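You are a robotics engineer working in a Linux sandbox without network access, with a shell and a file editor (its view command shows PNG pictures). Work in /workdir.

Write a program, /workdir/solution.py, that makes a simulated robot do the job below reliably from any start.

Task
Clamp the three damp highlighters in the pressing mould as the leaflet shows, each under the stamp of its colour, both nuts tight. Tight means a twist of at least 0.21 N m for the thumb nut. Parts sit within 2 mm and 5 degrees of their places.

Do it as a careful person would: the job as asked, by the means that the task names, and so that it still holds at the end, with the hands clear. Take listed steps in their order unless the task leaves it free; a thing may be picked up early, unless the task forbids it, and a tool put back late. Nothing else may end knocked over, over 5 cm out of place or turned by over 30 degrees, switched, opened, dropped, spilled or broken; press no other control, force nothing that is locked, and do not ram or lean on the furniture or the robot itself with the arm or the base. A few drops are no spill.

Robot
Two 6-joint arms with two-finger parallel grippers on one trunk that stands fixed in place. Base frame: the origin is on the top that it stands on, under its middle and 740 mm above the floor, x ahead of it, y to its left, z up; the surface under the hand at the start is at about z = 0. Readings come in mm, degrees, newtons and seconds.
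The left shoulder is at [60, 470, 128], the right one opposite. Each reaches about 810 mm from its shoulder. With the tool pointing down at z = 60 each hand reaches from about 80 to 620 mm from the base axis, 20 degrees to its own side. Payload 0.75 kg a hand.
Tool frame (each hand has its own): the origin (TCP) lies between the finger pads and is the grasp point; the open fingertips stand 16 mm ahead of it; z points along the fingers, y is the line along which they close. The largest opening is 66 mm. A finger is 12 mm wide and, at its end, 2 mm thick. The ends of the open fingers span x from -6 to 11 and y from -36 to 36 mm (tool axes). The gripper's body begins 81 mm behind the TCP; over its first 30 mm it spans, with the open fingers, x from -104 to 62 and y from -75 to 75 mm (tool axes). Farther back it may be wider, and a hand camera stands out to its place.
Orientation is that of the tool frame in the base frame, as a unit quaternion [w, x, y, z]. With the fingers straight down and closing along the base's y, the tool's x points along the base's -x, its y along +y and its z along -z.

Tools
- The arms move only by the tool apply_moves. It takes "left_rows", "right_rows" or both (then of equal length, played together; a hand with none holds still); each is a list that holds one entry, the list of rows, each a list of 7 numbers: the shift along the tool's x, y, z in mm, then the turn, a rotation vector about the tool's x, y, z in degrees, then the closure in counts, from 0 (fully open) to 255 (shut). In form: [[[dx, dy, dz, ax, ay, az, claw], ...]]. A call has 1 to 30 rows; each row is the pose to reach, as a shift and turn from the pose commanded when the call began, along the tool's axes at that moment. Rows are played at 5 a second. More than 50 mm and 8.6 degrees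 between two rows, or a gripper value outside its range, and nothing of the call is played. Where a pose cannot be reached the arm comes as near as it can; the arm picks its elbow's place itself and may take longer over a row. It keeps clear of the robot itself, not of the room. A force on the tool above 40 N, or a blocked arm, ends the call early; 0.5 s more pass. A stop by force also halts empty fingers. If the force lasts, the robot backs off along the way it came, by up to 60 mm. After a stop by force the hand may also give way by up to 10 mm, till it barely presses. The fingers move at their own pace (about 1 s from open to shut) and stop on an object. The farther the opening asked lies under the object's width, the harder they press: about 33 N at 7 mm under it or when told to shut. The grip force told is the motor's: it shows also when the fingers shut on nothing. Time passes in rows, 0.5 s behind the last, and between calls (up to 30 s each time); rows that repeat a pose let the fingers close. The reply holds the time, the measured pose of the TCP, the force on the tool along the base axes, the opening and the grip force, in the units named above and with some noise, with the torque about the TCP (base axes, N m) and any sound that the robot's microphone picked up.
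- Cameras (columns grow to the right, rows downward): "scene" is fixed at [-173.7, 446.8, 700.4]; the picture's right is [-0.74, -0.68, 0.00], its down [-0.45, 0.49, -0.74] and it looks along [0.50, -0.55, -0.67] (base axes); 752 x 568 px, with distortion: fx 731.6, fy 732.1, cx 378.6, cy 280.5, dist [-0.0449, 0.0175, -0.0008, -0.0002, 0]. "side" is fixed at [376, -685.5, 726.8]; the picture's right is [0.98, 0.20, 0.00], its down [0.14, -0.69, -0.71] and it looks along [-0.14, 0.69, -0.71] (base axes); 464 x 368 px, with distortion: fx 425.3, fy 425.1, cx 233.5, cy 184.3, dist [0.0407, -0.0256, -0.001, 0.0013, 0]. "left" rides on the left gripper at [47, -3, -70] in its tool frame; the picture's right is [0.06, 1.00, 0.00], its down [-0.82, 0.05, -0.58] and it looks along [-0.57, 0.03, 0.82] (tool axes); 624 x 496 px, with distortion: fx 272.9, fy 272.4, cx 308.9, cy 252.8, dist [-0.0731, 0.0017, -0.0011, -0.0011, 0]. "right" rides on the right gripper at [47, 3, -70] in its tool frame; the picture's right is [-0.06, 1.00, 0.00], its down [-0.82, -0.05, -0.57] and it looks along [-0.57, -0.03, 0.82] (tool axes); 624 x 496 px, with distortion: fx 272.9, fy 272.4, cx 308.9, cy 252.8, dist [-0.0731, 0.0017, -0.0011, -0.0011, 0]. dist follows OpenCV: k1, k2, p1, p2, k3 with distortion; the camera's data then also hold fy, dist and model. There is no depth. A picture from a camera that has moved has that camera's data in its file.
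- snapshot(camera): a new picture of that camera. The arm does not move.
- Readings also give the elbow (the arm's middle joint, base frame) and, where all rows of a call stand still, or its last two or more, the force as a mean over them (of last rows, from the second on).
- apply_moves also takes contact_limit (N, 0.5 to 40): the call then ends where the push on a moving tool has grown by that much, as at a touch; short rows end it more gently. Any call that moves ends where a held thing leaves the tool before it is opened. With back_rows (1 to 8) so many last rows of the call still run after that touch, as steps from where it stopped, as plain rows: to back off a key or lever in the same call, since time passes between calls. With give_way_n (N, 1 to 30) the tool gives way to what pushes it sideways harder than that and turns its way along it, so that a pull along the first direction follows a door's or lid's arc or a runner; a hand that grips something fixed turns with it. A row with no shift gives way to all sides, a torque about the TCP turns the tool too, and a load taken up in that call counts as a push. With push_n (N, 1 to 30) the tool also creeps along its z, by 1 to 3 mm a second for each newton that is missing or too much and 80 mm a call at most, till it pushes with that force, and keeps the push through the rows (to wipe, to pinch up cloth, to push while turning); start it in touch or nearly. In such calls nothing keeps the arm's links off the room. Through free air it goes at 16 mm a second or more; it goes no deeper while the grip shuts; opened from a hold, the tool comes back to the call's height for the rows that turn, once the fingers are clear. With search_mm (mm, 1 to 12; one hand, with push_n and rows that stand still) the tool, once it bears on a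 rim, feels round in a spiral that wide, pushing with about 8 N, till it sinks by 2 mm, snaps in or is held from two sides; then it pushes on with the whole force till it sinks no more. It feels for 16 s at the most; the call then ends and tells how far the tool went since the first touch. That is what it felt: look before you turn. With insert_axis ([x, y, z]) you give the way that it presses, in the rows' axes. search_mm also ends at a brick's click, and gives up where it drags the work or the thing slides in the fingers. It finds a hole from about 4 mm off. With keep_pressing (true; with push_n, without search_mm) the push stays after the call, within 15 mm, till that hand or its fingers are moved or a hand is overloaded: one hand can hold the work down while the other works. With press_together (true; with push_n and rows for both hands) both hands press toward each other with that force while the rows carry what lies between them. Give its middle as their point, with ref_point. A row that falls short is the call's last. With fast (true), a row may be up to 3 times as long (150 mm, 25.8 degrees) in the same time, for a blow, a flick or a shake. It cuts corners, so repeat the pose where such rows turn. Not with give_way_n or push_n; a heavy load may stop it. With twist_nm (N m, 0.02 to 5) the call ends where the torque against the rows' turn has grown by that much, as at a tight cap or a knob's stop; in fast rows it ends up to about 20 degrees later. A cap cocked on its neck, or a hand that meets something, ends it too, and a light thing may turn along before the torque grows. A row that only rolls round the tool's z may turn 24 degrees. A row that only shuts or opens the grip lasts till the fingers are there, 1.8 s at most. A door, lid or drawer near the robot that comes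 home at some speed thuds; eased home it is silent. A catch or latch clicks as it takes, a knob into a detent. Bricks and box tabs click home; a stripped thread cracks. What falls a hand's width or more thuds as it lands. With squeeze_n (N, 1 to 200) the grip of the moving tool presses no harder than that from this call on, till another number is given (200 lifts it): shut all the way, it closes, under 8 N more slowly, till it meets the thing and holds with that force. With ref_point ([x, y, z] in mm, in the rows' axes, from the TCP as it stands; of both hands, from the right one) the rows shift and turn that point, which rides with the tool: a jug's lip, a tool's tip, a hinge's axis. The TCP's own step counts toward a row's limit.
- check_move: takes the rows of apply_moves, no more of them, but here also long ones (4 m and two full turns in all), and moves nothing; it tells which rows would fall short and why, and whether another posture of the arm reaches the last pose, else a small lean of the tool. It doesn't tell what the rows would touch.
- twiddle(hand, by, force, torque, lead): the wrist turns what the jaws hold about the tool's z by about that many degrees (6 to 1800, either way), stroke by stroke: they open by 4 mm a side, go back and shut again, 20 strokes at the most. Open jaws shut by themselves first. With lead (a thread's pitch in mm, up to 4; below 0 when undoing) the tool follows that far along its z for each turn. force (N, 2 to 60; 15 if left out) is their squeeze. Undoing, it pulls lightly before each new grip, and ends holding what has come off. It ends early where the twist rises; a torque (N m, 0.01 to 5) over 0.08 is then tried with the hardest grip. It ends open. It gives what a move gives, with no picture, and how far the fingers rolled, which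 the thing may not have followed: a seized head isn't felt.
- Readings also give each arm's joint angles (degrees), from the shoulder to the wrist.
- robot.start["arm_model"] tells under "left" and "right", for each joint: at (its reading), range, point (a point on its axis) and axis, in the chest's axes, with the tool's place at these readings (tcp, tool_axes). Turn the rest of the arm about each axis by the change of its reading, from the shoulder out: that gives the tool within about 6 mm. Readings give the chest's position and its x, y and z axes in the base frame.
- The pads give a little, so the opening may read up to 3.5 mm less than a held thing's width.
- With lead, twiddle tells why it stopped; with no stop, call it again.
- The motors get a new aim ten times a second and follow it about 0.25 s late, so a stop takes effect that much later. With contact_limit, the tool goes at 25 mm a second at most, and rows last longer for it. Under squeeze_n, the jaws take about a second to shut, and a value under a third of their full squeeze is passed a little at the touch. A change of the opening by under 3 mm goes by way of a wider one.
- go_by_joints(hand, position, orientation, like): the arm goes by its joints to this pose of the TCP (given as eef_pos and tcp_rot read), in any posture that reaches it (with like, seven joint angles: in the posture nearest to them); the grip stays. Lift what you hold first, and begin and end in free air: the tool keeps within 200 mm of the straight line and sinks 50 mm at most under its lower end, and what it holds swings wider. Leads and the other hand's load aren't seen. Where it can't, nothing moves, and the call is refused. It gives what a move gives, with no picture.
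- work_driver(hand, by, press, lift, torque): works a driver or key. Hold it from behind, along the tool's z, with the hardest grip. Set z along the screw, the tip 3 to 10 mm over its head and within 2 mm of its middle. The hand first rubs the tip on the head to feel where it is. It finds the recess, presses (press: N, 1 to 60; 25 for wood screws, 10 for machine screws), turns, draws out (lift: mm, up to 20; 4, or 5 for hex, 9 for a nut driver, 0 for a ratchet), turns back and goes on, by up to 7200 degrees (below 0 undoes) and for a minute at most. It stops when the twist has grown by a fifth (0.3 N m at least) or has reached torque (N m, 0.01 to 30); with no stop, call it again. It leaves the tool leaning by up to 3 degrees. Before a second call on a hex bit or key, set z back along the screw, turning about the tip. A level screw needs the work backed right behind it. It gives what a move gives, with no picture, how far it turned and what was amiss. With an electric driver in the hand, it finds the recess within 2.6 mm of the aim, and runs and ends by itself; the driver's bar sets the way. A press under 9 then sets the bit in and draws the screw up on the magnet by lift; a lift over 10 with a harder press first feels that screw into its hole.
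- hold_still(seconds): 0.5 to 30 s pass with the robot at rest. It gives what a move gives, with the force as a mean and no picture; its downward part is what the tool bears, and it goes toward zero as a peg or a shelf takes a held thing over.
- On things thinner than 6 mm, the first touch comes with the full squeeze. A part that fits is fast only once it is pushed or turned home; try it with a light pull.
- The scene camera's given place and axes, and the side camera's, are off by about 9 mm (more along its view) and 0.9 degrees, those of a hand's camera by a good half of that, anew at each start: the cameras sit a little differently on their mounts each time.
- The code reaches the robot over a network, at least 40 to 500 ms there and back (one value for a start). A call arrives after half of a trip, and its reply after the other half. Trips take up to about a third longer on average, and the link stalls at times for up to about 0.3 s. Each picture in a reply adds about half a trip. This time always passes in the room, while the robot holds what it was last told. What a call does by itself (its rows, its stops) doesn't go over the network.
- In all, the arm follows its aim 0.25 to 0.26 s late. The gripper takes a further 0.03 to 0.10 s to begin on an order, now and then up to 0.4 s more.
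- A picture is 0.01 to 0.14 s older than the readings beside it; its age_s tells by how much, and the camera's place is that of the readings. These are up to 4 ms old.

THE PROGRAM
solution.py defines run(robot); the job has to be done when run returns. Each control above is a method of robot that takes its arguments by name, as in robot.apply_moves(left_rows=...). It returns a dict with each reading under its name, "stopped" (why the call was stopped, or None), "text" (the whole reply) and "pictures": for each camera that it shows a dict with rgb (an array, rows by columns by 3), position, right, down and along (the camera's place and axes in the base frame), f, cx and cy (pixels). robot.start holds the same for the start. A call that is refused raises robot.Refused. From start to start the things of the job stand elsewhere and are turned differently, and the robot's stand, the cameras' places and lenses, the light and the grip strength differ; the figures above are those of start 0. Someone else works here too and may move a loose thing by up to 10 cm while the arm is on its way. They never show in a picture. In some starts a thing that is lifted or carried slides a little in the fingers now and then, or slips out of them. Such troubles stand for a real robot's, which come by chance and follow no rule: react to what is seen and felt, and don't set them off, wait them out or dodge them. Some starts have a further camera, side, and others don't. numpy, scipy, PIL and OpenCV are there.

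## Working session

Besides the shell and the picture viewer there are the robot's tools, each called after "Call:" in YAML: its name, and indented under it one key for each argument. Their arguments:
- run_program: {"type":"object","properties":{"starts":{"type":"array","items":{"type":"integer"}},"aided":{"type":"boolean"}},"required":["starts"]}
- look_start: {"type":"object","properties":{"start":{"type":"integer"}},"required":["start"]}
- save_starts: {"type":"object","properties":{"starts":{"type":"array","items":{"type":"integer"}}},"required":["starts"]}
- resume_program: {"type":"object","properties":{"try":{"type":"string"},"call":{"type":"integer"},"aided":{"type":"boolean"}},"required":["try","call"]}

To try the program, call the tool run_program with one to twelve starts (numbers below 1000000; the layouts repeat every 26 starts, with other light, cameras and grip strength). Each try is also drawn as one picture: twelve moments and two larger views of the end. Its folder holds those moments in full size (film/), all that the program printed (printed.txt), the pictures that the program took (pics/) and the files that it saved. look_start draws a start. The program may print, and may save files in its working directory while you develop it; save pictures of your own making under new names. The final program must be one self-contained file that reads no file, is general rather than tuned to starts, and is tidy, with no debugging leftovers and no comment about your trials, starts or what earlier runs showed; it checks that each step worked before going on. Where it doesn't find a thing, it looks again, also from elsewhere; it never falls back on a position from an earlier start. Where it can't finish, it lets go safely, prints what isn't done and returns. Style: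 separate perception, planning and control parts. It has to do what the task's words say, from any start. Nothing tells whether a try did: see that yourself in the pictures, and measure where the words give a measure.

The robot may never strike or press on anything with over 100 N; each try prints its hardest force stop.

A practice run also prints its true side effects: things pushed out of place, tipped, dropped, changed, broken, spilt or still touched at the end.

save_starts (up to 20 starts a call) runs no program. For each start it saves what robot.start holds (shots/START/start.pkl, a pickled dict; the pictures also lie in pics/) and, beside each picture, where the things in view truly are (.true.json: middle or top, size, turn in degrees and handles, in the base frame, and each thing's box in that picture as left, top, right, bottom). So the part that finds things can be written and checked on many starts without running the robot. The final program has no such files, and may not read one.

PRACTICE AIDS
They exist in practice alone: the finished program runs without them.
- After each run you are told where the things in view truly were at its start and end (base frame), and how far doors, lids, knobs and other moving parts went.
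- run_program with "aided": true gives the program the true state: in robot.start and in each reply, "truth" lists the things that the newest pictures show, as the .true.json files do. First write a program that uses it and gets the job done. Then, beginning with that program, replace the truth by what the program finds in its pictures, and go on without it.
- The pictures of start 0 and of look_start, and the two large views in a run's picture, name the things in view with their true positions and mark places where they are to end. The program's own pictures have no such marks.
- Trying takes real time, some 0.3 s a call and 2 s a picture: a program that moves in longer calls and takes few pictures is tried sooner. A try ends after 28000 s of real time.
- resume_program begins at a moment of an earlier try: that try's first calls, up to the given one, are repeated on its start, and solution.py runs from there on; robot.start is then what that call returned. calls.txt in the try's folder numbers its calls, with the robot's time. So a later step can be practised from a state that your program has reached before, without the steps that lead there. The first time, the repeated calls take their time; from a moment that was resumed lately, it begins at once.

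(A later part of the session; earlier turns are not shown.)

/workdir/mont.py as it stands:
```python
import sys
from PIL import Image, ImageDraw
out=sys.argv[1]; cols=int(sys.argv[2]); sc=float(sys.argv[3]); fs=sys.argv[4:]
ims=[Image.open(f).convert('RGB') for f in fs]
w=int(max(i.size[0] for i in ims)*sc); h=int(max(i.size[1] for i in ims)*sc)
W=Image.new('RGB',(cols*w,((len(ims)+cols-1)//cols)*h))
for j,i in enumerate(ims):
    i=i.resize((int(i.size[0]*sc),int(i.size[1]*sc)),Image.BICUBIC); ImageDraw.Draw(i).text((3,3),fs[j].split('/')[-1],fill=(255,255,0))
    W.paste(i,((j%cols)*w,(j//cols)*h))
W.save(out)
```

View /workdir/pics/t1.png

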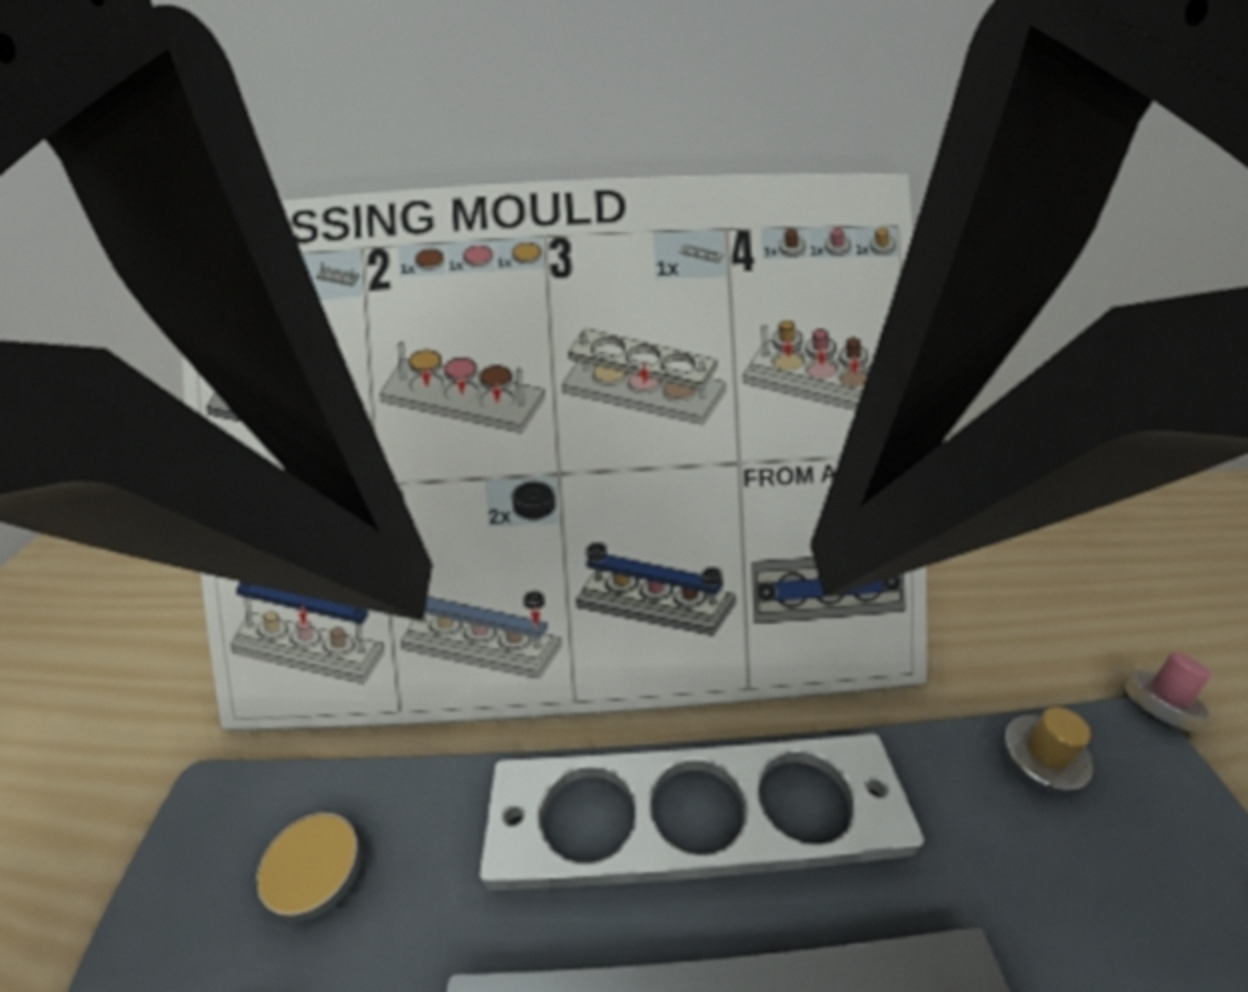

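View /workdir/pics/t3.png

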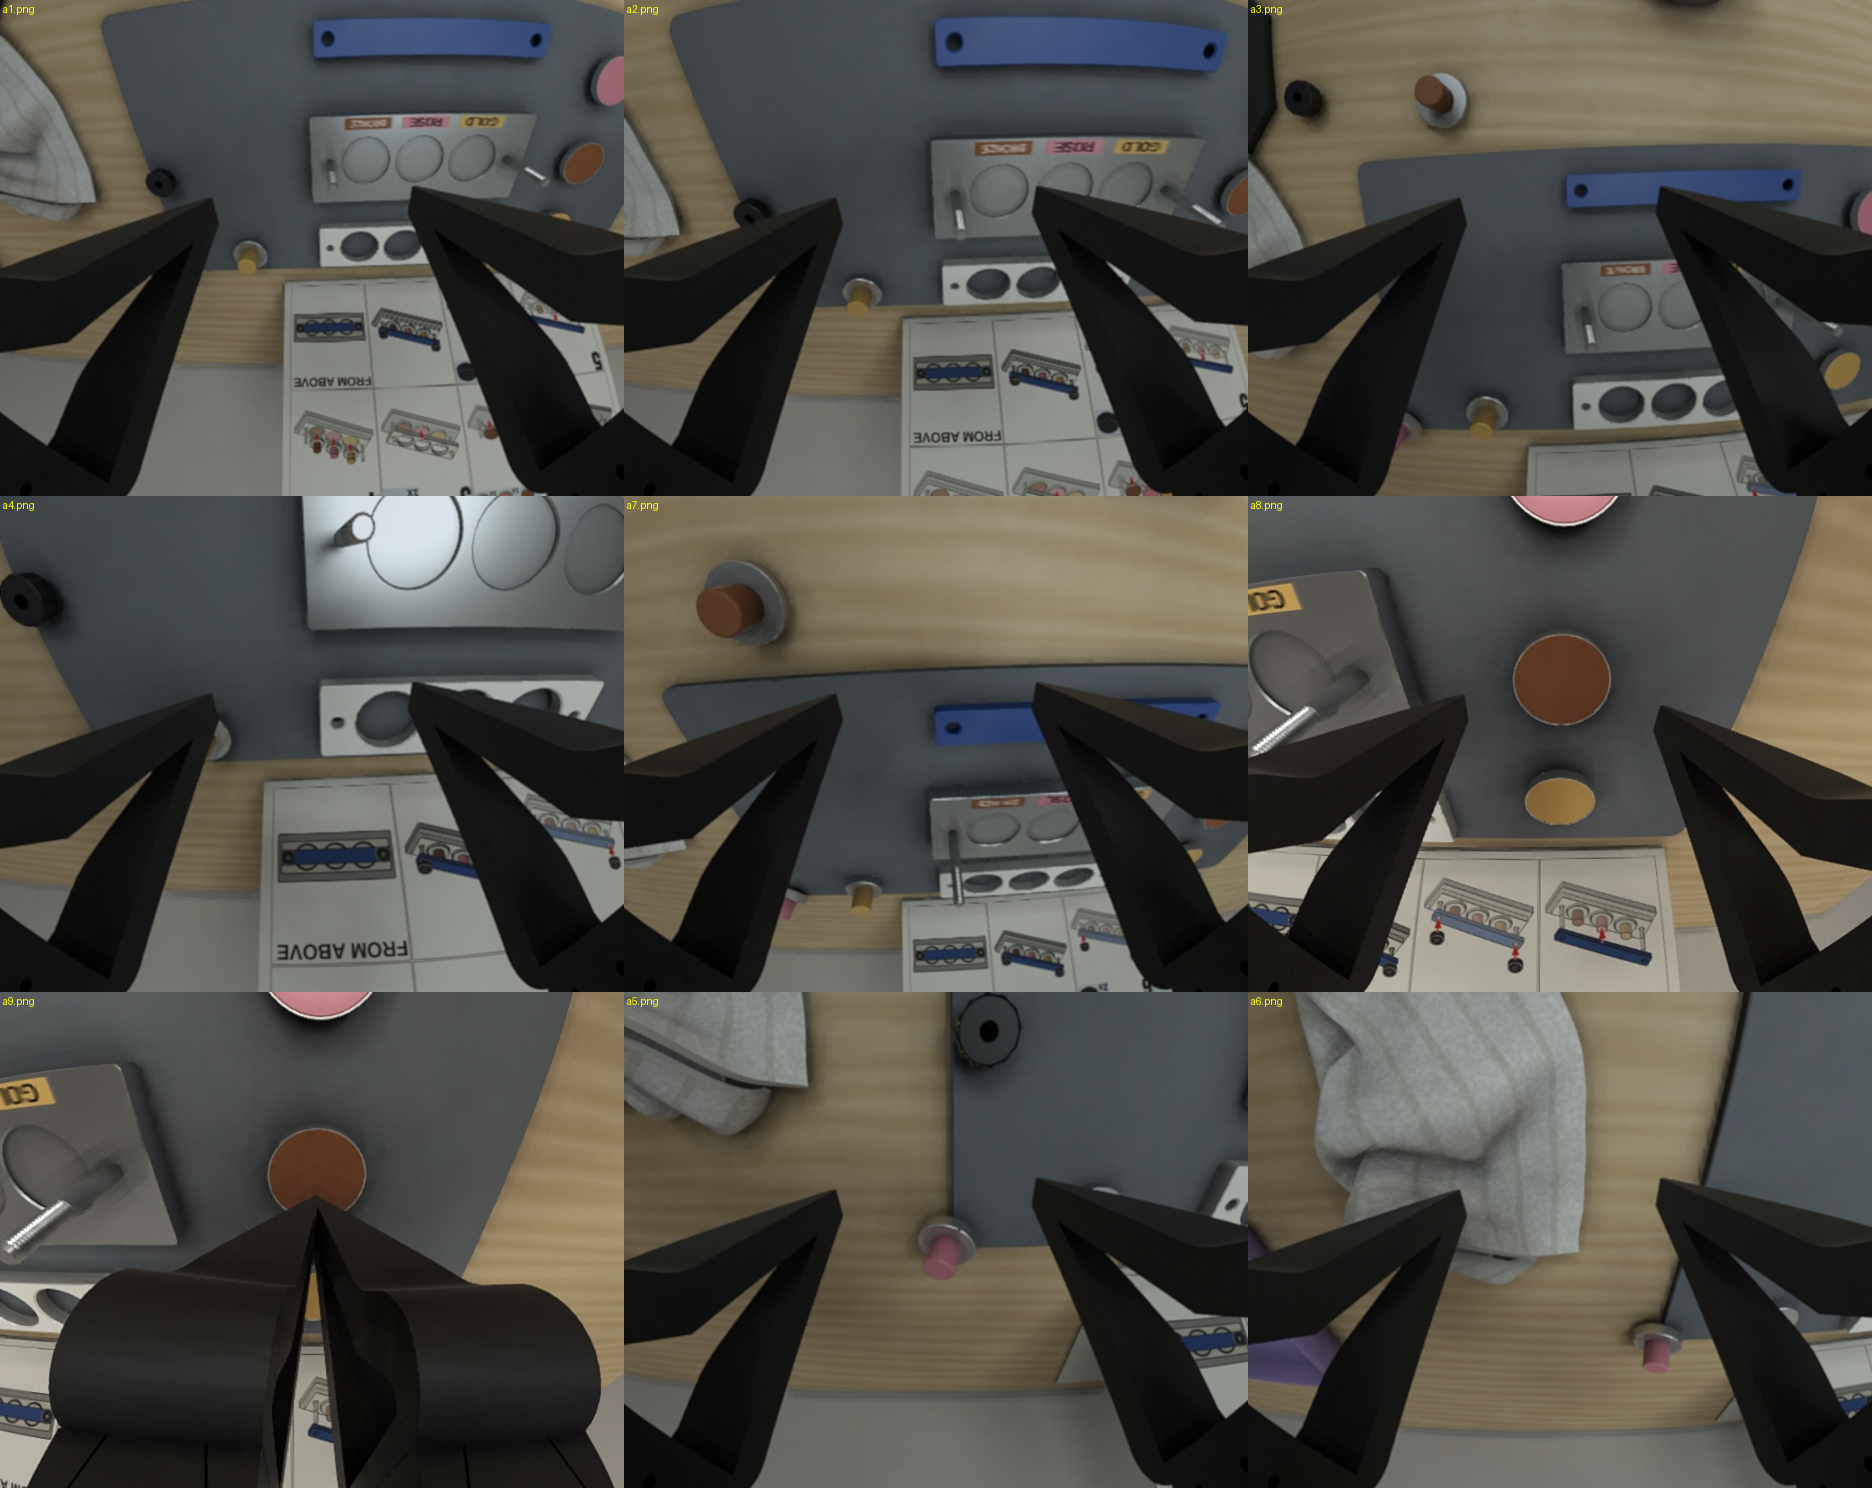

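```bash
cd /workdir; cat > dev/base.py <<'E'
import numpy as np, pickle, time
from scipy.spatial.transform import Rotation as Rot
from PIL import Image

def qrot(q): return Rot.from_quat([q[1],q[2],q[3],q[0]]).as_matrix()
DOWN=np.diag([-1.,1.,-1.])
def Rz(a): return Rot.from_euler('z',a,degrees=True).as_matrix()
def Ry(a): return Rot.from_euler('y',a,degrees=True).as_matrix()
def Rx(a): return Rot.from_euler('x',a,degrees=True).as_matrix()
def rv(R): return Rot.from_matrix(R).as_rotvec(degrees=True)
np.set_printoptions(suppress=True,precision=2,linewidth=200)
class Arm:
    def __init__(s,robot,name):
        s.r=robot; s.n=name; s.last=robot.start
        s.p=np.array(robot.start[name+'_eef_pos'],float); s.R=qrot(robot.start[name+'_tcp_rot']); s.claw=0
    def pos(s): return np.array(s.last[s.n+'_eef_pos'],float)
    def rot(s): return qrot(s.last[s.n+'_tcp_rot'])
    def show(s,tag=''):
        print(tag,s.n,'cmd',s.p.round(1),'err',(s.pos()-s.p).round(1),'rot',rv(s.rot()@s.R.T).round(2),'F',s.last[s.n+'_contact_force'],'M',s.last[s.n+'_moment'],'w',s.last[s.n+'_gripper_width'],'stop',s.last['stopped'],'t',s.last['time_s'], s.last['text'].split('time_s')[0], s.last['text'].split('chest axes')[1].split('\n',1)[1:])
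    def path(s,pts,Rs=None,claw=None,**kw):
        claw=s.claw if claw is None else claw
        Rs=[s.R]*len(pts) if Rs is None else Rs
        rows=[[*(s.R.T@(np.array(p)-s.p)),*rv(s.R.T@R),claw] for p,R in zip(pts,Rs)]
        s.last=s.r.apply_moves(**{s.n+'_rows':[[list(map(float,r)) for r in rows]]},**kw)
        s.p=np.array(pts[-1],float); s.R=Rs[-1]; s.claw=claw
    def go(s,p=None,R=None,claw=None,step=30,astep=8,hold=0,quiet=False,**kw):
        p=s.p if p is None else np.array(p,float); R=s.R if R is None else R
        claw=s.claw if claw is None else claw
        while True:
            d=s.R.T@(p-s.p); r_=rv(s.R.T@R)
            n=int(max(1,np.ceil(np.linalg.norm(d)/step),np.ceil(np.linalg.norm(r_)/astep)))
            m=min(n,30-hold)
            rows=[[*(d*k/n),*(r_*k/n),claw] for k in range(1,m+1)]
            rows+= [rows[-1]]*hold
            s.last=s.r.apply_moves(**{s.n+'_rows':[[list(map(float,r)) for r in rows]]},**kw)
            s.p=s.p+s.R@(d*m/n); s.R=s.R@Rot.from_rotvec(r_*m/n,degrees=True).as_matrix(); s.claw=claw
            if m==n or s.last['stopped']: break
        if not quiet: s.show()
        return s.last
    def snap(s,tag,cam=None):
        cam=cam or s.n
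        r=s.r.snapshot(camera=cam)
        Image.fromarray(r['pictures'][cam]['rgb']).save(f'{tag}.png')
        pickle.dump(dict(pic=r['pictures'][cam],read={k:v for k,v in s.last.items() if k not in('pictures','truth')},truth=r.get('truth'),hand=s.n),open(f'{tag}.pkl','wb'))
        return r
E
cat > dev/e2.py <<'E'
def run(robot):
    L=Arm(robot,'left'); R=Arm(robot,'right')
    L.go([250,350,250])
    c=np.array([295,-30,130.])
    R.go(c,DOWN,hold=2); R.snap('f0')
    R.go(hold=4); R.go(hold=4)
    print('steps in x')
    for k in range(8): R.go(R.p+[1,0,0],hold=1)
    R.snap('f1')
    for k in range(12): R.go(R.p+[-1,0,0],hold=1)
    R.snap('f2')
    print('dither')
    for i,off in enumerate([[0,0,0],[1,0,0],[1,1,0],[1,1,1],[0,0,0]]):
        t=c+off
        pts=[t+np.array([1,1,1])*0+ a*np.array([np.cos(k*2.3),np.sin(k*2.3),0.8*(-1)**k]) for k,a in enumerate(np.linspace(8,0,14))]
        R.path(pts); R.show('dith'); R.snap(f'g{i}')
    print('approach from sides')
    for i,d in enumerate([[20,0,0],[-20,0,0],[0,20,0],[0,-20,0],[0,0,20],[0,0,-20]]):
        R.go(c+d,quiet=True); R.go(c,step=5,hold=1); R.snap(f'h{i}')
    k=0
    for p,Rt in [([295,-10,200],DOWN),([295,-10,160],Rz(45)@DOWN),([295,-10,130],Rz(90)@DOWN),([295,-10,110],Rz(90)@Ry(15)@DOWN),([295,-10,80],Rz(90)@DOWN),([295,-10,50],Rz(90)@DOWN),([295,-10,130],Rz(90)@DOWN),
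       ([295,-10,130],DOWN),([295,-10,70],DOWN),([295,-10,45],DOWN),([240,-10,60],Ry(-20)@DOWN),([330,-10,130],DOWN),([400,-10,70],DOWN),([400,-30,70],Rz(90)@DOWN),([400,-30,150],Rz(90)@DOWN),
       ([409,-196,100],Rz(45)@DOWN),([409,-196,60],Rz(45)@DOWN),([380,-225,45],Rz(45)@Ry(-20)@DOWN),([308,-274,90],Rz(45)@DOWN),([308,-274,45],Rz(45)@DOWN),([285,-297,35],Rz(45)@Ry(-25)@DOWN),([250,-200,150],DOWN),([195,-10,150],DOWN),([195,-10,70],DOWN),([195,-40,50],Rz(90)@DOWN),([195,-40,200],Rz(90)@DOWN)]:
        R.go(p,Rt,hold=1); R.snap(f'v{k:02d}'); k+=1
    R.go([250,-330,220],DOWN)
    for p,Rt in [([295,0,200],DOWN),([295,0,130],Rz(-90)@DOWN),([295,-10,60],Rz(-90)@DOWN),([295,0,130],Rz(-90)@DOWN),([300,168,130],Rz(-90)@DOWN),([300,168,55],Rz(-90)@DOWN),([300,215,40],Rz(-90)@Ry(-35)@DOWN)]:
        L.go(p,Rt,hold=1); L.snap(f'v{k:02d}'); k+=1
E
cat dev/base.py dev/e2.py > solution.py
```

```text
(no output)
```

Call:
run_program:
  starts: [0]
  aided: true

```text
start 0: the program ran to its end; ended at 166 s after 122 calls; force stops 0; side effects: none; picture: runs/004_start0/film.png
truly, at the start (base frame, mm): damp gold pan middle [380.0, 168.0, 19.0], turned 90.0 degrees; gold stamp middle [409.0, -196.0, 24.0], turned -56.0 degrees; damp rose pan middle [220.0, 168.0, 19.0], turned 90.0 degrees; rose stamp middle [433.0, -296.0, 22.0], turned 137.0 degrees; damp bronze pan middle [300.0, 168.0, 19.0], turned 90.0 degrees; bronze stamp middle [117.0, -206.0, 16.0], turned 38.0 degrees; guide plate middle [400.0, -10.0, 14.0], turned -90.0 degrees; clamp bar middle [195.0, -10.0, 13.0], turned -90.0 degrees; thumb nut middle [103.0, -329.0, 9.0], turned -165.0 degrees; thumb nut middle [308.0, -274.0, 17.0], turned 81.0 degrees; mould base middle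 [295.0, -10.0, 46.0], turned -90.0 degrees; grey work board middle [300.0, -10.0, 8.0], turned -90.0 degrees; mould leaflet middle [559.0, 52.0, 133.0], turned -89.0 degrees; white wash cloth middle [255.0, -442.0, 19.0]
truly, at the end (base frame, mm): damp gold pan middle [380.0, 168.0, 19.0], turned 90.0 degrees; gold stamp middle [409.0, -196.0, 24.0], turned -56.0 degrees; damp rose pan middle [220.0, 168.0, 19.0], turned 90.0 degrees; rose stamp middle [433.0, -296.0, 22.0], turned 137.0 degrees; damp bronze pan middle [300.0, 168.0, 19.0], turned 90.0 degrees; bronze stamp middle [117.0, -206.0, 16.0], turned 38.0 degrees; guide plate middle [400.0, -10.0, 14.0], turned -90.0 degrees; clamp bar middle [195.0, -10.0, 13.0], turned -90.0 degrees; thumb nut middle [103.0, -329.0, 9.0], turned -165.0 degrees; thumb nut middle [308.0, -274.0, 17.0], turned 81.0 degrees; grey work board middle [300.0, -10.0, 8.0], turned -90.0 degrees; mould base middle [295.0, -10.0, 46.0], turned -90.0 degrees; white wash cloth middle [255.0, -442.0, 19.0]; mould leaflet middle [559.0, 52.0, 133.0], turned -89.0 degrees; white tray middle [75.0, -662.0, 18.0], turned -90.0 degrees
0.43] F [1.6, 0.5, 1.6] M [-0.05, 0.07, 0.01] w 65.8 stop None t 117.8  []
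 right cmd [ 380. -225.   45.] err [-0.8  1.8 -6.3] rot [-0.52  1.11 -0.01] F [3.0, 3.6, -0.5] M [-0.11, 0.12, 0.01] w 65.8 stop None t 120.0  []
 right cmd [ 308. -274.   90.] err [-1.6 -2.1 -6.3] rot [-0.23  1.15 -0.08] F [1.2, 0.0, -3.0] M [0.1, -0.1, -0.02] w 65.8 stop None t 122.4  []
 right cmd [ 308. -274.   45.] err [2.3 1.2 6.7] rot [ 1.09 -0.54 -0.18] F [0.8, 0.1, 1.9] M [-0.06, 0.11, 0.03] w 65.8 stop None t 124.5  []
 right cmd [ 285. -297.   35.] err [-0.2  1.3 -1.5] rot [0.2  0.71 0.14] F [3.3, 2.7, -0.9] M [-0.04, 0.1, 0.07] w 65.8 stop None t 127.0  []
 right cmd [ 250. -200.  150.] err [-1.1 -2.2  3.1] rot [ 0.46 -0.34  0.34] F [-1.6, -2.9, -1.9] M [0.07, -0.06, 0.03] w 65.8 stop None t 130.0  []
 right cmd [195. -10. 150.] err [ 0.4 -1.6  2.2] rot [ 0.23 -0.23  0.34] F [-1.2, -6.9, -1.1] M [0.15, 0.04, 0.04] w 65.8 stop None t 133.1  []
 right cmd [195. -10.  70.] err [1.2 1.3 8. ] rot [ 0.57 -0.34  0.46] F [0.9, 1.9, 2.4] M [-0.11, 0.05, -0.01] w 65.8 stop None t 135.3  []
 right cmd [195. -40.  50.] err [-1.3 -0.9 -9.7] rot [-1.3   0.   -0.32] F [2.2, 4.7, -1.7] M [-0.11, 0.05, -0.02] w 65.8 stop None t 139.3  []
 right cmd [195. -40. 200.] err [ -0.2   0.1 -13.6] rot [-1.86  0.08 -0.16] F [1.0, -0.5, -2.5] M [0.14, -0.05, -0.03] w 65.8 stop None t 141.9  []
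 right cmd [ 250. -330.  220.] err [0.4 3.3 0.1] rot [0.34 0.11 0.57] F [3.2, 2.5, 0.7] M [0.12, -0.06, 0.0] w 65.8 stop None t 145.8  []
 left cmd [295.  -0. 200.] err [0.6 0.8 2.4] rot [ 0.11 -0.11 -0.11] F [-3.3, 8.7, -2.9] M [-0.1, -0.03, -0.02] w 65.9 stop None t 149.2  []
 left cmd [295.   0. 130.] err [  0.8  -0.4 -15.4] rot [1.78 0.32 0.16] F [3.9, -8.3, 0.9] M [0.06, 0.01, 0.05] w 65.9 stop None t 153.2  []
 left cmd [295. -10.  60.] err [2.4 0.  6.7] rot [-0.32 -0.65 -0.  ] F [0.4, 0.0, 1.9] M [0.02, 0.06, -0.05] w 65.9 stop None t 155.5  []
 left cmd [295.   0. 130.] err [ -1.    1.1 -20.2] rot [2.27 0.65 0.16] F [0.2, -0.1, -2.3] M [-0.12, -0.01, 0.02] w 65.9 stop None t 157.8  []
 left cmd [300. 168. 130.] err [ 0.6 -1.  -6.5] rot [1.13 0.49 0.16] F [2.6, -4.3, 0.7] M [0.06, 0.05, -0.01] w 65.9 stop None t 160.7  []
 left cmd [300. 168.  55.] err [ 1.5 -1.6  7.4] rot [-0.57 -0.73  0.16] F [1.1, -0.3, 1.8] M [0.07, 0.06, -0.01] w 65.9 stop None t 162.9  []
 left cmd [300. 215.  40.] err [ 1.3 -1.1 -3.5] rot [ 0.51  0.54 -0.17] F [4.3, -2.8, -1.8] M [0.03, -0.09, 0.03] w 65.9 stop None t 165.6  []
```

```bash
cd /workdir; d=$(ls -d runs/* | tail -1); echo $d; cut -c1-150 $d/printed.txt | head -45
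```

```text
runs/004_start0
 left cmd [250. 350. 250.] err [ 1.8 -2.3 -0.5] rot [-0.23  0.11  0.  ] F [2.2, -2.5, 1.4] M [-0.05, -0.07, 0.02] w 65.9 stop None t 2.1  []
 right cmd [295. -30. 130.] err [ 0.  -2.6  3.3] rot [-0.   -0.11 -0.11] F [-1.8, -4.1, -0.4] M [-0.11, 0.06, 0.04] w 65.8 stop None t 4.3  []
 right cmd [295. -30. 130.] err [ 0.  -2.1  3.3] rot [ 0.11 -0.11  0.  ] F [-1.8, -3.2, -0.3] M [-0.09, 0.01, 0.06] w 65.8 stop None t 6.7  []
 right cmd [295. -30. 130.] err [ 0.  -1.8  3.3] rot [ 0.11 -0.11  0.  ] F [-1.6, -3.2, -0.2] M [-0.09, 0.08, 0.02] w 65.8 stop None t 8.4  []
steps in x
 right cmd [296. -30. 130.] err [-0.9 -1.7  3.3] rot [ 0.11 -0.11  0.  ] F [-1.3, -2.7, -0.4] M [-0.05, 0.06, -0.01] w 65.8 stop None t 9.7  []
 right cmd [297. -30. 130.] err [-1.6 -1.1  3. ] rot [ 0.23 -0.23  0.  ] F [-3.0, -5.0, -1.1] M [0.05, -0.06, 0.04] w 65.8 stop None t 10.8  []
 right cmd [298. -30. 130.] err [-2.4 -0.9  3.1] rot [ 0.23 -0.23  0.  ] F [-3.1, -5.6, -1.3] M [0.05, 0.01, 0.02] w 65.8 stop None t 12.0  []
 right cmd [299. -30. 130.] err [-2.  -0.7  3.5] rot [ 0.34 -0.23 -0.11] F [-2.7, -5.3, -2.4] M [0.12, 0.0, 0.0] w 65.8 stop None t 13.2  []
 right cmd [300. -30. 130.] err [-1.9 -0.6  2.9] rot [ 0.34 -0.23 -0.11] F [-3.8, -5.8, -1.2] M [0.1, -0.05, -0.06] w 65.8 stop None t 14.3  []
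 right cmd [301. -30. 130.] err [-1.4 -0.5  3.5] rot [ 0.34 -0.23 -0.23] F [-2.8, -2.7, -1.1] M [0.04, 0.02, 0.03] w 65.8 stop None t 15.6  []
 right cmd [302. -30. 130.] err [-1.8 -0.5  3.5] rot [ 0.34 -0.34 -0.23] F [-3.5, -4.4, -0.8] M [0.04, 0.0, 0.02] w 65.8 stop None t 16.7  []
 right cmd [303. -30. 130.] err [-2.1 -0.8  3.6] rot [ 0.34 -0.34 -0.23] F [-2.3, -4.3, -1.3] M [0.06, -0.02, -0.03] w 65.8 stop None t 17.9  []
 right cmd [302. -30. 130.] err [-0.9 -0.7  3.6] rot [ 0.34 -0.34 -0.23] F [-1.4, -2.9, 0.4] M [0.03, 0.0, -0.02] w 65.8 stop None t 19.7  []
 right cmd [301. -30. 130.] err [ 0.1 -0.8  3.7] rot [ 0.34 -0.23 -0.23] F [-3.3, -5.4, -1.3] M [0.1, -0.06, 0.0] w 65.8 stop None t 20.9  []
 right cmd [300. -30. 130.] err [ 1.1 -0.7  3.6] rot [ 0.34 -0.23 -0.23] F [0.0, 0.3, 0.0] M [-0.04, 0.01, -0.01] w 65.8 stop None t 22.1  []
 right cmd [299. -30. 130.] err [ 1.7 -0.6  3.4] rot [ 0.34 -0.23 -0.11] F [0.3, 0.5, 0.9] M [-0.01, -0.02, 0.02] w 65.8 stop None t 23.2  []
 right cmd [298. -30. 130.] err [ 2.  -0.4  3.1] rot [ 0.34 -0.23 -0.11] F [1.7, 1.6, 1.4] M [-0.06, 0.03, -0.01] w 65.8 stop None t 24.4  []
 right cmd [297. -30. 130.] err [ 1.7 -1.   1.7] rot [-0.   -0.11 -0.11] F [1.2, 2.6, 1.2] M [-0.09, 0.04, 0.01] w 65.8 stop None t 25.6  []
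 right cmd [296. -30. 130.] err [ 2.  -0.7  1.4] rot [-0.   -0.11 -0.11] F [2.2, 3.1, 1.8] M [-0.07, 0.06, 0.03] w 65.8 stop None t 26.7  []
 right cmd [295. -30. 130.] err [ 2.4 -0.7  0.7] rot [-0.11 -0.   -0.11] F [2.1, 3.9, 1.6] M [-0.12, 0.06, 0.0] w 65.8 stop None t 27.9  []
 right cmd [294. -30. 130.] err [ 2.2 -1.  -0.8] rot [-0.23  0.11 -0.11] F [1.0, 1.8, 0.9] M [-0.09, 0.02, -0.02] w 65.8 stop None t 29.1  []
 right cmd [293. -30. 130.] err [ 1.6 -0.3 -1.2] rot [-0.23  0.11  0.  ] F [1.8, 3.4, 1.3] M [-0.07, 0.06, -0.02] w 65.8 stop None t 30.2  []
 right cmd [292. -30. 130.] err [ 1.6 -0.  -1.4] rot [-0.23  0.11  0.  ] F [2.1, 3.7, 1.4] M [-0.11, 0.07, 0.03] w 65.8 stop None t 31.4  []
 right cmd [291. -30. 130.] err [ 1.9  0.3 -1.9] rot [-0.23  0.11  0.  ] F [2.7, 4.2, 1.1] M [-0.09, 0.08, 0.0] w 65.8 stop None t 32.5  []
dither
dith right cmd [295. -30. 130.] err [-0.2 -1.2 -2.7] rot [-0.23  0.11 -0.11] F [0.5, -0.6, -1.5] M [0.05, -0.01, -0.03] w 65.8 stop None t 36.8  []
dith right cmd [296. -30. 130.] err [ 0.  -1.2 -1.5] rot [-0.23 -0.   -0.11] F [-1.4, -2.0, -0.3] M [0.07, 0.0, -0.04] w 65.8 stop None t 41.0  []
dith right cmd [296. -29. 130.] err [-0.3 -1.  -0.9] rot [-0.23 -0.   -0.11] F [-0.6, -0.9, -0.4] M [0.0, -0.02, 0.0] w 65.8 stop None t 45.3  []
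dith right cmd [296. -29. 131.] err [-0.1 -0.7 -0.6] rot [-0.11 -0.   -0.11] F [-1.4, -2.4, -0.5] M [0.1, -0.06, 0.01] w 65.8 stop None t 49.5  []
dith right cmd [295. -30. 130.] err [ 0.1 -1.  -3.5] rot [-0.34  0.11 -0.11] F [-1.3, -1.8, -0.9] M [0.02, -0.07, -0.02] w 65.8 stop None t 53.7  []
approach from sides
 right cmd [295. -30. 130.] err [ 1.3  0.  -9.3] rot [-1.15  0.46 -0.11] F [3.4, 5.8, 1.9] M [-0.1, 0.09, -0.01] w 65.8 stop None t 57.3  []
 right cmd [295. -30. 130.] err [-2.  -0.4  0. ] rot [-0.11 -0.11 -0.11] F [-2.3, -4.6, -2.0] M [0.11, -0.06, 0.01] w 65.8 stop None t 61.0  []
 right cmd [295. -30. 130.] err [ -0.8   0.5 -13.2] rot [-1.49  0.69 -0.11] F [4.8, 7.3, 0.5] M [-0.09, 0.07, -0.02] w 65.8 stop None t 64.6  []
 right cmd [295. -30. 130.] err [ 0.6 -2.3  3. ] rot [ 0.34 -0.34 -0.11] F [-2.6, -6.0, -1.8] M [0.07, -0.03, 0.01] w 65.8 stop None t 68.2  []
 right cmd [295. -30. 130.] err [ 1.  -0.3  8.4] rot [ 0.69 -0.46 -0.11] F [0.7, 1.2, 2.1] M [-0.09, 0.06, 0.02] w 65.8 stop None t 71.8  []
 right cmd [295. -30. 130.] err [ 0.1 -1.6 -1.6] rot [-0.11 -0.    0.  ] F [-2.0, -5.5, -1.5] M [0.11, -0.08, 0.02] w 65.8 stop None t 75.4  []
 right cmd [295. -10. 200.] err [ 1.1 -2.1  3.9] rot [ 0.23 -0.34 -0.11] F [-3.4, -8.2, -3.8] M [0.11, -0.05, 0.02] w 65.8 stop None t 77.6  []
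 right cmd [295. -10. 160.] err [ 0.9  0.2 -8.8] rot [-0.96  0.22 -0.33] F [3.7, 6.4, 2.4] M [-0.1, 0.13, -0.04] w 65.8 stop None t 80.3  []
 right cmd [295. -10. 130.] err [ 0.7  0.8 -6. ] rot [-0.73  0.24 -0.32] F [2.5, 5.8, 1.4] M [-0.13, 0.02, -0.01] w 65.8 stop None t 83.1  []
 right cmd [295. -10. 110.] err [ 1.1 -1.   3.7] rot [ 0.38 -0.15  0.1 ] F [-3.9, -9.1, -2.8] M [0.09, 0.0, 0.0] w 65.8 stop None t 85.1  []
 right cmd [295. -10.  80.] err [ -0.7  -1.1 -14.8] rot [-1.7   0.73  0.  ] F [2.8, 7.6, -0.5] M [-0.11, 0.09, 0.0] w 65.8 stop None t 87.3  []
 right cmd [295. -10.  50.] err [0.4 0.2 0.5] rot [-0.08 -0.08  0.  ] F [1.8, 3.0, 0.0] M [-0.06, 0.08, 0.0] w 65.8 stop None t 89.2  []
 right cmd [295. -10. 130.] err [ -0.6  -1.9 -19. ] rot [-1.94  0.65  0.  ] F [0.4, -0.4, -3.1] M [0.12, 0.0, 0.04] w 65.8 stop None t 91.4  []
```

```bash
cd /workdir/runs/004_start0; python3 /workdir/mont.py /workdir/pics/t3.png 3 1.1 v02.png v05.png v09.png v10.png v12.png v17.png v19.png v20.png v32.png
```

```text
(no output)
```

View /workdir/pics/t3.png

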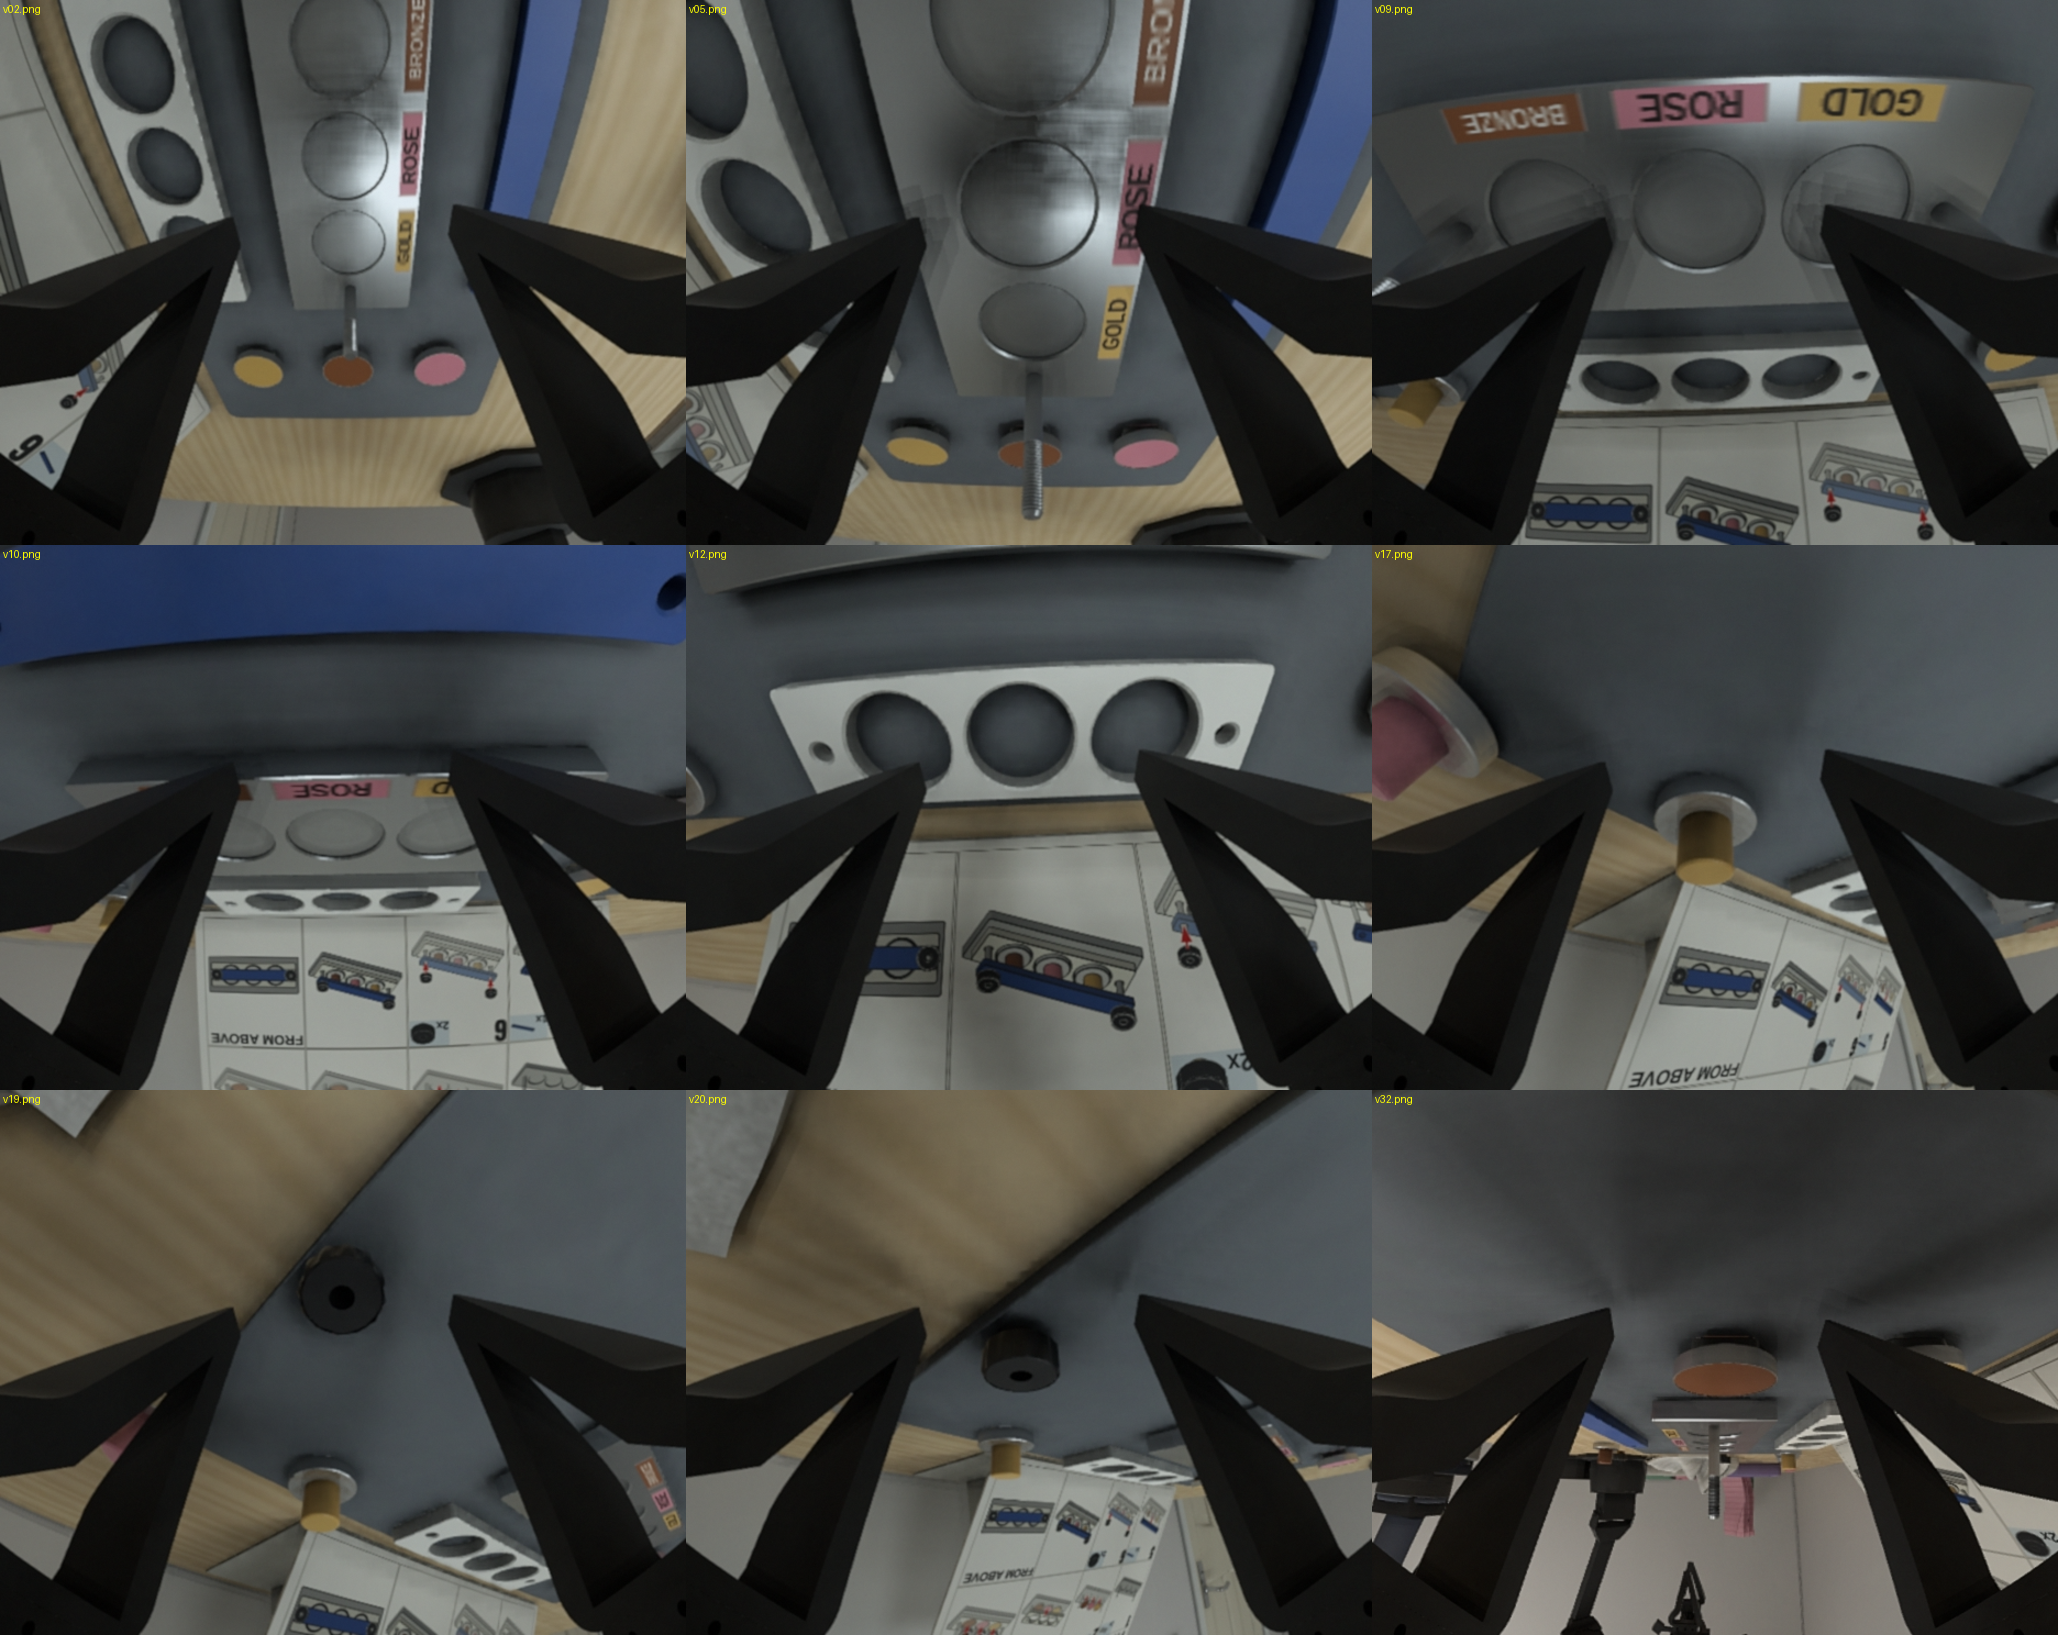

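```bash
cd /workdir; cat > dev/geo.py <<'E'
import numpy as np, pickle, cv2, glob, json
from scipy.spatial.transform import Rotation as Rot
from scipy.optimize import least_squares
from scipy import ndimage as ndi
np.set_printoptions(suppress=True,precision=2,linewidth=200)
def qrot(q): return Rot.from_quat([q[1],q[2],q[3],q[0]]).as_matrix()
def Rz(a): return Rot.from_euler('z',a,degrees=True).as_matrix()
def rv(R): return Rot.from_matrix(R).as_rotvec(degrees=True)
def RV(v): return Rot.from_rotvec(v,degrees=True).as_matrix()
def ortho(M):
    u,_,v=np.linalg.svd(M); return u@v
class Cam:
    def __init__(s,pic):
        s.pic=pic; s.p=np.array(pic['position'],float); s.R=ortho(np.array([pic['right'],pic['down'],pic['along']],float).T)
        s.f=np.array([pic['f'],pic.get('fy',pic['f'])]); s.c=np.array([pic['cx'],pic['cy']]); s.d=np.array(pic.get('dist',[0]*5),float)
    def moved(s,x):
        c=Cam.__new__(Cam); c.__dict__=dict(s.__dict__); c.p=s.p+x[:3]; c.R=RV(x[3:6])@s.R; return c
    def proj(s,X,dist=True):
        q=(np.asarray(X,float)-s.p)@s.R
        x=q[...,0]/q[...,2]; y=q[...,1]/q[...,2]
        if dist:
            k1,k2,p1,p2,k3=s.d; r=x*x+y*y; g=1+r*(k1+r*(k2+r*k3))
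            x,y=x*g+2*p1*x*y+p2*(r+2*x*x),y*g+p1*(r+2*y*y)+2*p2*x*y
        return np.stack([x,y],-1)*s.f+s.c
    def ray(s,u):
        t=(np.asarray(u,float)-s.c)/s.f; x=t[...,0].copy(); y=t[...,1].copy(); k1,k2,p1,p2,k3=s.d
        for _ in range(25):
            r=x*x+y*y; g=1+r*(k1+r*(k2+r*k3))
            x,y=(t[...,0]-2*p1*x*y-p2*(r+2*x*x))/g,(t[...,1]-p1*(r+2*y*y)-2*p2*x*y)/g
        return np.stack([x,y,np.ones_like(x)],-1)@s.R.T
    def hit(s,u,z):
        d=s.ray(u); return s.p+d*((z-s.p[2])/d[...,2])[...,None]
def boxfit(pic,truth,dist=True,verbose=False):
    cam=Cam(pic); H,W=pic['rgb'].shape[:2]
    C=[];B=[]
    for t in truth:
        if 'size' not in t or t.get('tilt',0) or 'box' not in t: continue
        b=t['box']
        if isinstance(b,dict): b=list(b.values())[0]
        s=np.array(t['size'])/2; c=np.array(t['centre']); c[2]=np.mean(t['foot_top_z'])
        P=np.array([[a,b_,c_] for a in(-1,1) for b_ in(-1,1) for c_ in(-1,1)])*s@Rz(t['yaw']).T+c
        q=(P-cam.p)@cam.R
        if q[:,2].min()<20 or np.abs(q[:,:2]/q[:,2:]).max()>1.4 or 'leaflet' in t['name']: continue
        C.append(P);B.append(b)
    C=np.array(C);B=np.array(B,float)
    def res(x):
        u=cam.moved(x).proj(C,dist); return np.r_[(np.c_[u.min(1),u.max(1)]-B).ravel(),x*0.01]
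    r=least_squares(res,np.zeros(6),loss='soft_l1')
    if verbose: print(r.fun[:-6].reshape(-1,4))
    return r.x,np.median(np.abs(r.fun[:-6])),len(C)
E
cd dev; python3 -c "
from geo import *
d=pickle.load(open('../runs/004_start0/v00.pkl','rb'))
print(d['truth'][0]); print([t['name'] for t in d['truth']])
for dist in (True,False): print(boxfit(d['pic'],d['truth'],dist,True))
"
```

```text
{'name': 'damp gold pan', 'centre': [380.0, 168.0, 19.0], 'size': [44.0, 44.0, 8.0], 'yaw': 90.0, 'tilt': 0, 'foot_top_z': [15.0, 23.0]}
['damp gold pan', 'gold stamp', 'damp rose pan', 'rose stamp', 'damp bronze pan', 'bronze stamp', 'guide plate', 'clamp bar', 'thumb nut', 'thumb nut', 'mould base', 'grey work board', 'mould leaflet']Traceback (most recent call last):
  File "<string>", line 5, in <module>
    for dist in (True,False): print(boxfit(d['pic'],d['truth'],dist,True))
                                    ~~~~~~^^^^^^^^^^^^^^^^^^^^^^^^^^^^^^^
  File "/workdir/dev/geo.py", line 48, in boxfit
    r=least_squares(res,np.zeros(6),loss='soft_l1')
    return func(*args, **kwargs)
    vector_fun = VectorFunction(
        fun_wrapped,
    ...<6 lines>...
        workers=workers
    )
    self._update_fun()
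    ~~~~~~~~~~~~~~~~^^
    self.f = self.fun_wrapped(xp_copy(self.x))
             ~~~~~~~~~~~~~~~~^^^^^^^^^^^^^^^^^
    return np.atleast_1d(self.fun(x))
                         ~~~~~~~~^^^
    return self.f(x, *self.args, **self.kwargs)
           ~~~~~~^^^^^^^^^^^^^^^^^^^^^^^^^^^^^^
  File "/workdir/dev/geo.py", line 47, in res
    u=cam.moved(x).proj(C,dist); return np.r_[(np.c_[u.min(1),u.max(1)]-B).ravel(),x*0.01]
  File "/workdir/dev/geo.py", line 19, in proj
    q=(np.asarray(X,float)-s.p)@s.R
       ~~~~~~~~~~~~~~~~~~~^~~~
ValueError: operands could not be broadcast together with shapes (0,) (3,) 
```

```bash
cd /workdir/dev; cat > model0.py <<'E'
from geo import *
def circle(c,r,n=48):
    a=np.linspace(0,2*np.pi,n,endpoint=False); u=np.c_[np.cos(a),np.sin(a),0*a]
    return np.array(c)+r*u, np.c_[-u[:,1],u[:,0],0*a]
def line(a,b,n=None,m=0):
    a=np.array(a,float);b=np.array(b,float); L=np.linalg.norm(b-a); t=(b-a)/L
    return a+np.linspace(m,L-m,n)[:,None]*t, np.tile(t,(n,1))
def rect(c,hx,hy,nx,ny,m=2):
    x,y,z=c; P=[[x-hx,y-hy,z],[x+hx,y-hy,z],[x+hx,y+hy,z],[x-hx,y+hy,z]]
    L=[line(P[i],P[(i+1)%4],[nx,ny][i%2],m) for i in range(4)]
    return np.vstack([l[0] for l in L]),np.vstack([l[1] for l in L])
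G0=dict(bz=22,bhx=42,bhy=105,pr=23.5,ps=52,px=0,lx=-34,lhx=6,lhy=21,ls=52,ss=85,gr=23.5,gs=52,gsr=5.5,gss=85,br=5,bs=85,panr=21,ghx=28,ghy=99,barx=13,bary=99,sx=0,sr=4,kx=140,ky=280)
def world(g):
    M={}
    M['base']=rect([295,-10,g['bz']],g['bhx'],g['bhy'],16,40,4)
    for k in(-1,0,1):
        M[f'pocket{k}']=circle([295+g['px'],-10+k*g['ps'],g['bz']],g['pr'])
        M[f'label{k}']=rect([295+g['lx'],-10+k*g['ls'],g['bz']],g['lhx'],g['lhy'],4,12)
        M[f'gh{k}']=circle([400,-10+k*g['gs'],20],g['gr'])
        M[f'pan{k}']=circle([300+80*k,168,23],g['panr'])
    for k in(-1,1):
        M[f'gs{k}']=circle([400,-10+k*g['gss'],20],g['gsr'],16)
        M[f'bs{k}']=circle([195,-10+k*g['bs'],18],g['br'],16)
    M['plate']=rect([400,-10,20],g['ghx'],g['ghy'],12,40,4)
    M['bar']=rect([195,-10,18],g['barx'],g['bary'],6,40,4)
    M['board']=rect([300,-10,8],g['kx'],g['ky'],30,60,15)
    return M
def draw(cam,M,sc=2,extra=None):
    im=cv2.resize(cam.pic['rgb'],None,fx=sc,fy=sc,interpolation=cv2.INTER_CUBIC)
    for k,(P,T) in M.items():
        q=(P-cam.p)@cam.R; ok=(q[:,2]>10)&(np.hypot(q[:,0],q[:,1])<1.9*q[:,2])
        for u in cam.proj(P[ok]): cv2.circle(im,tuple(np.round(((u+.5)*sc-.5)*16).astype(int)),16,(0,255,0),-1,cv2.LINE_AA,4)
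    return im
if __name__=='__main__':
    from PIL import Image
    ims=[]
    for n in ['v00','v02','v26','v27']:
        d=pickle.load(open(f'../runs/004_start0/{n}.pkl','rb')); ims.append(draw(Cam(d['pic']),world(G0),1.5))
    Image.fromarray(np.vstack([np.hstack(ims[:2]),np.hstack(ims[2:])])).save('../pics/t1.png')
E
python3 model0.py
```

```text
(no output)
```

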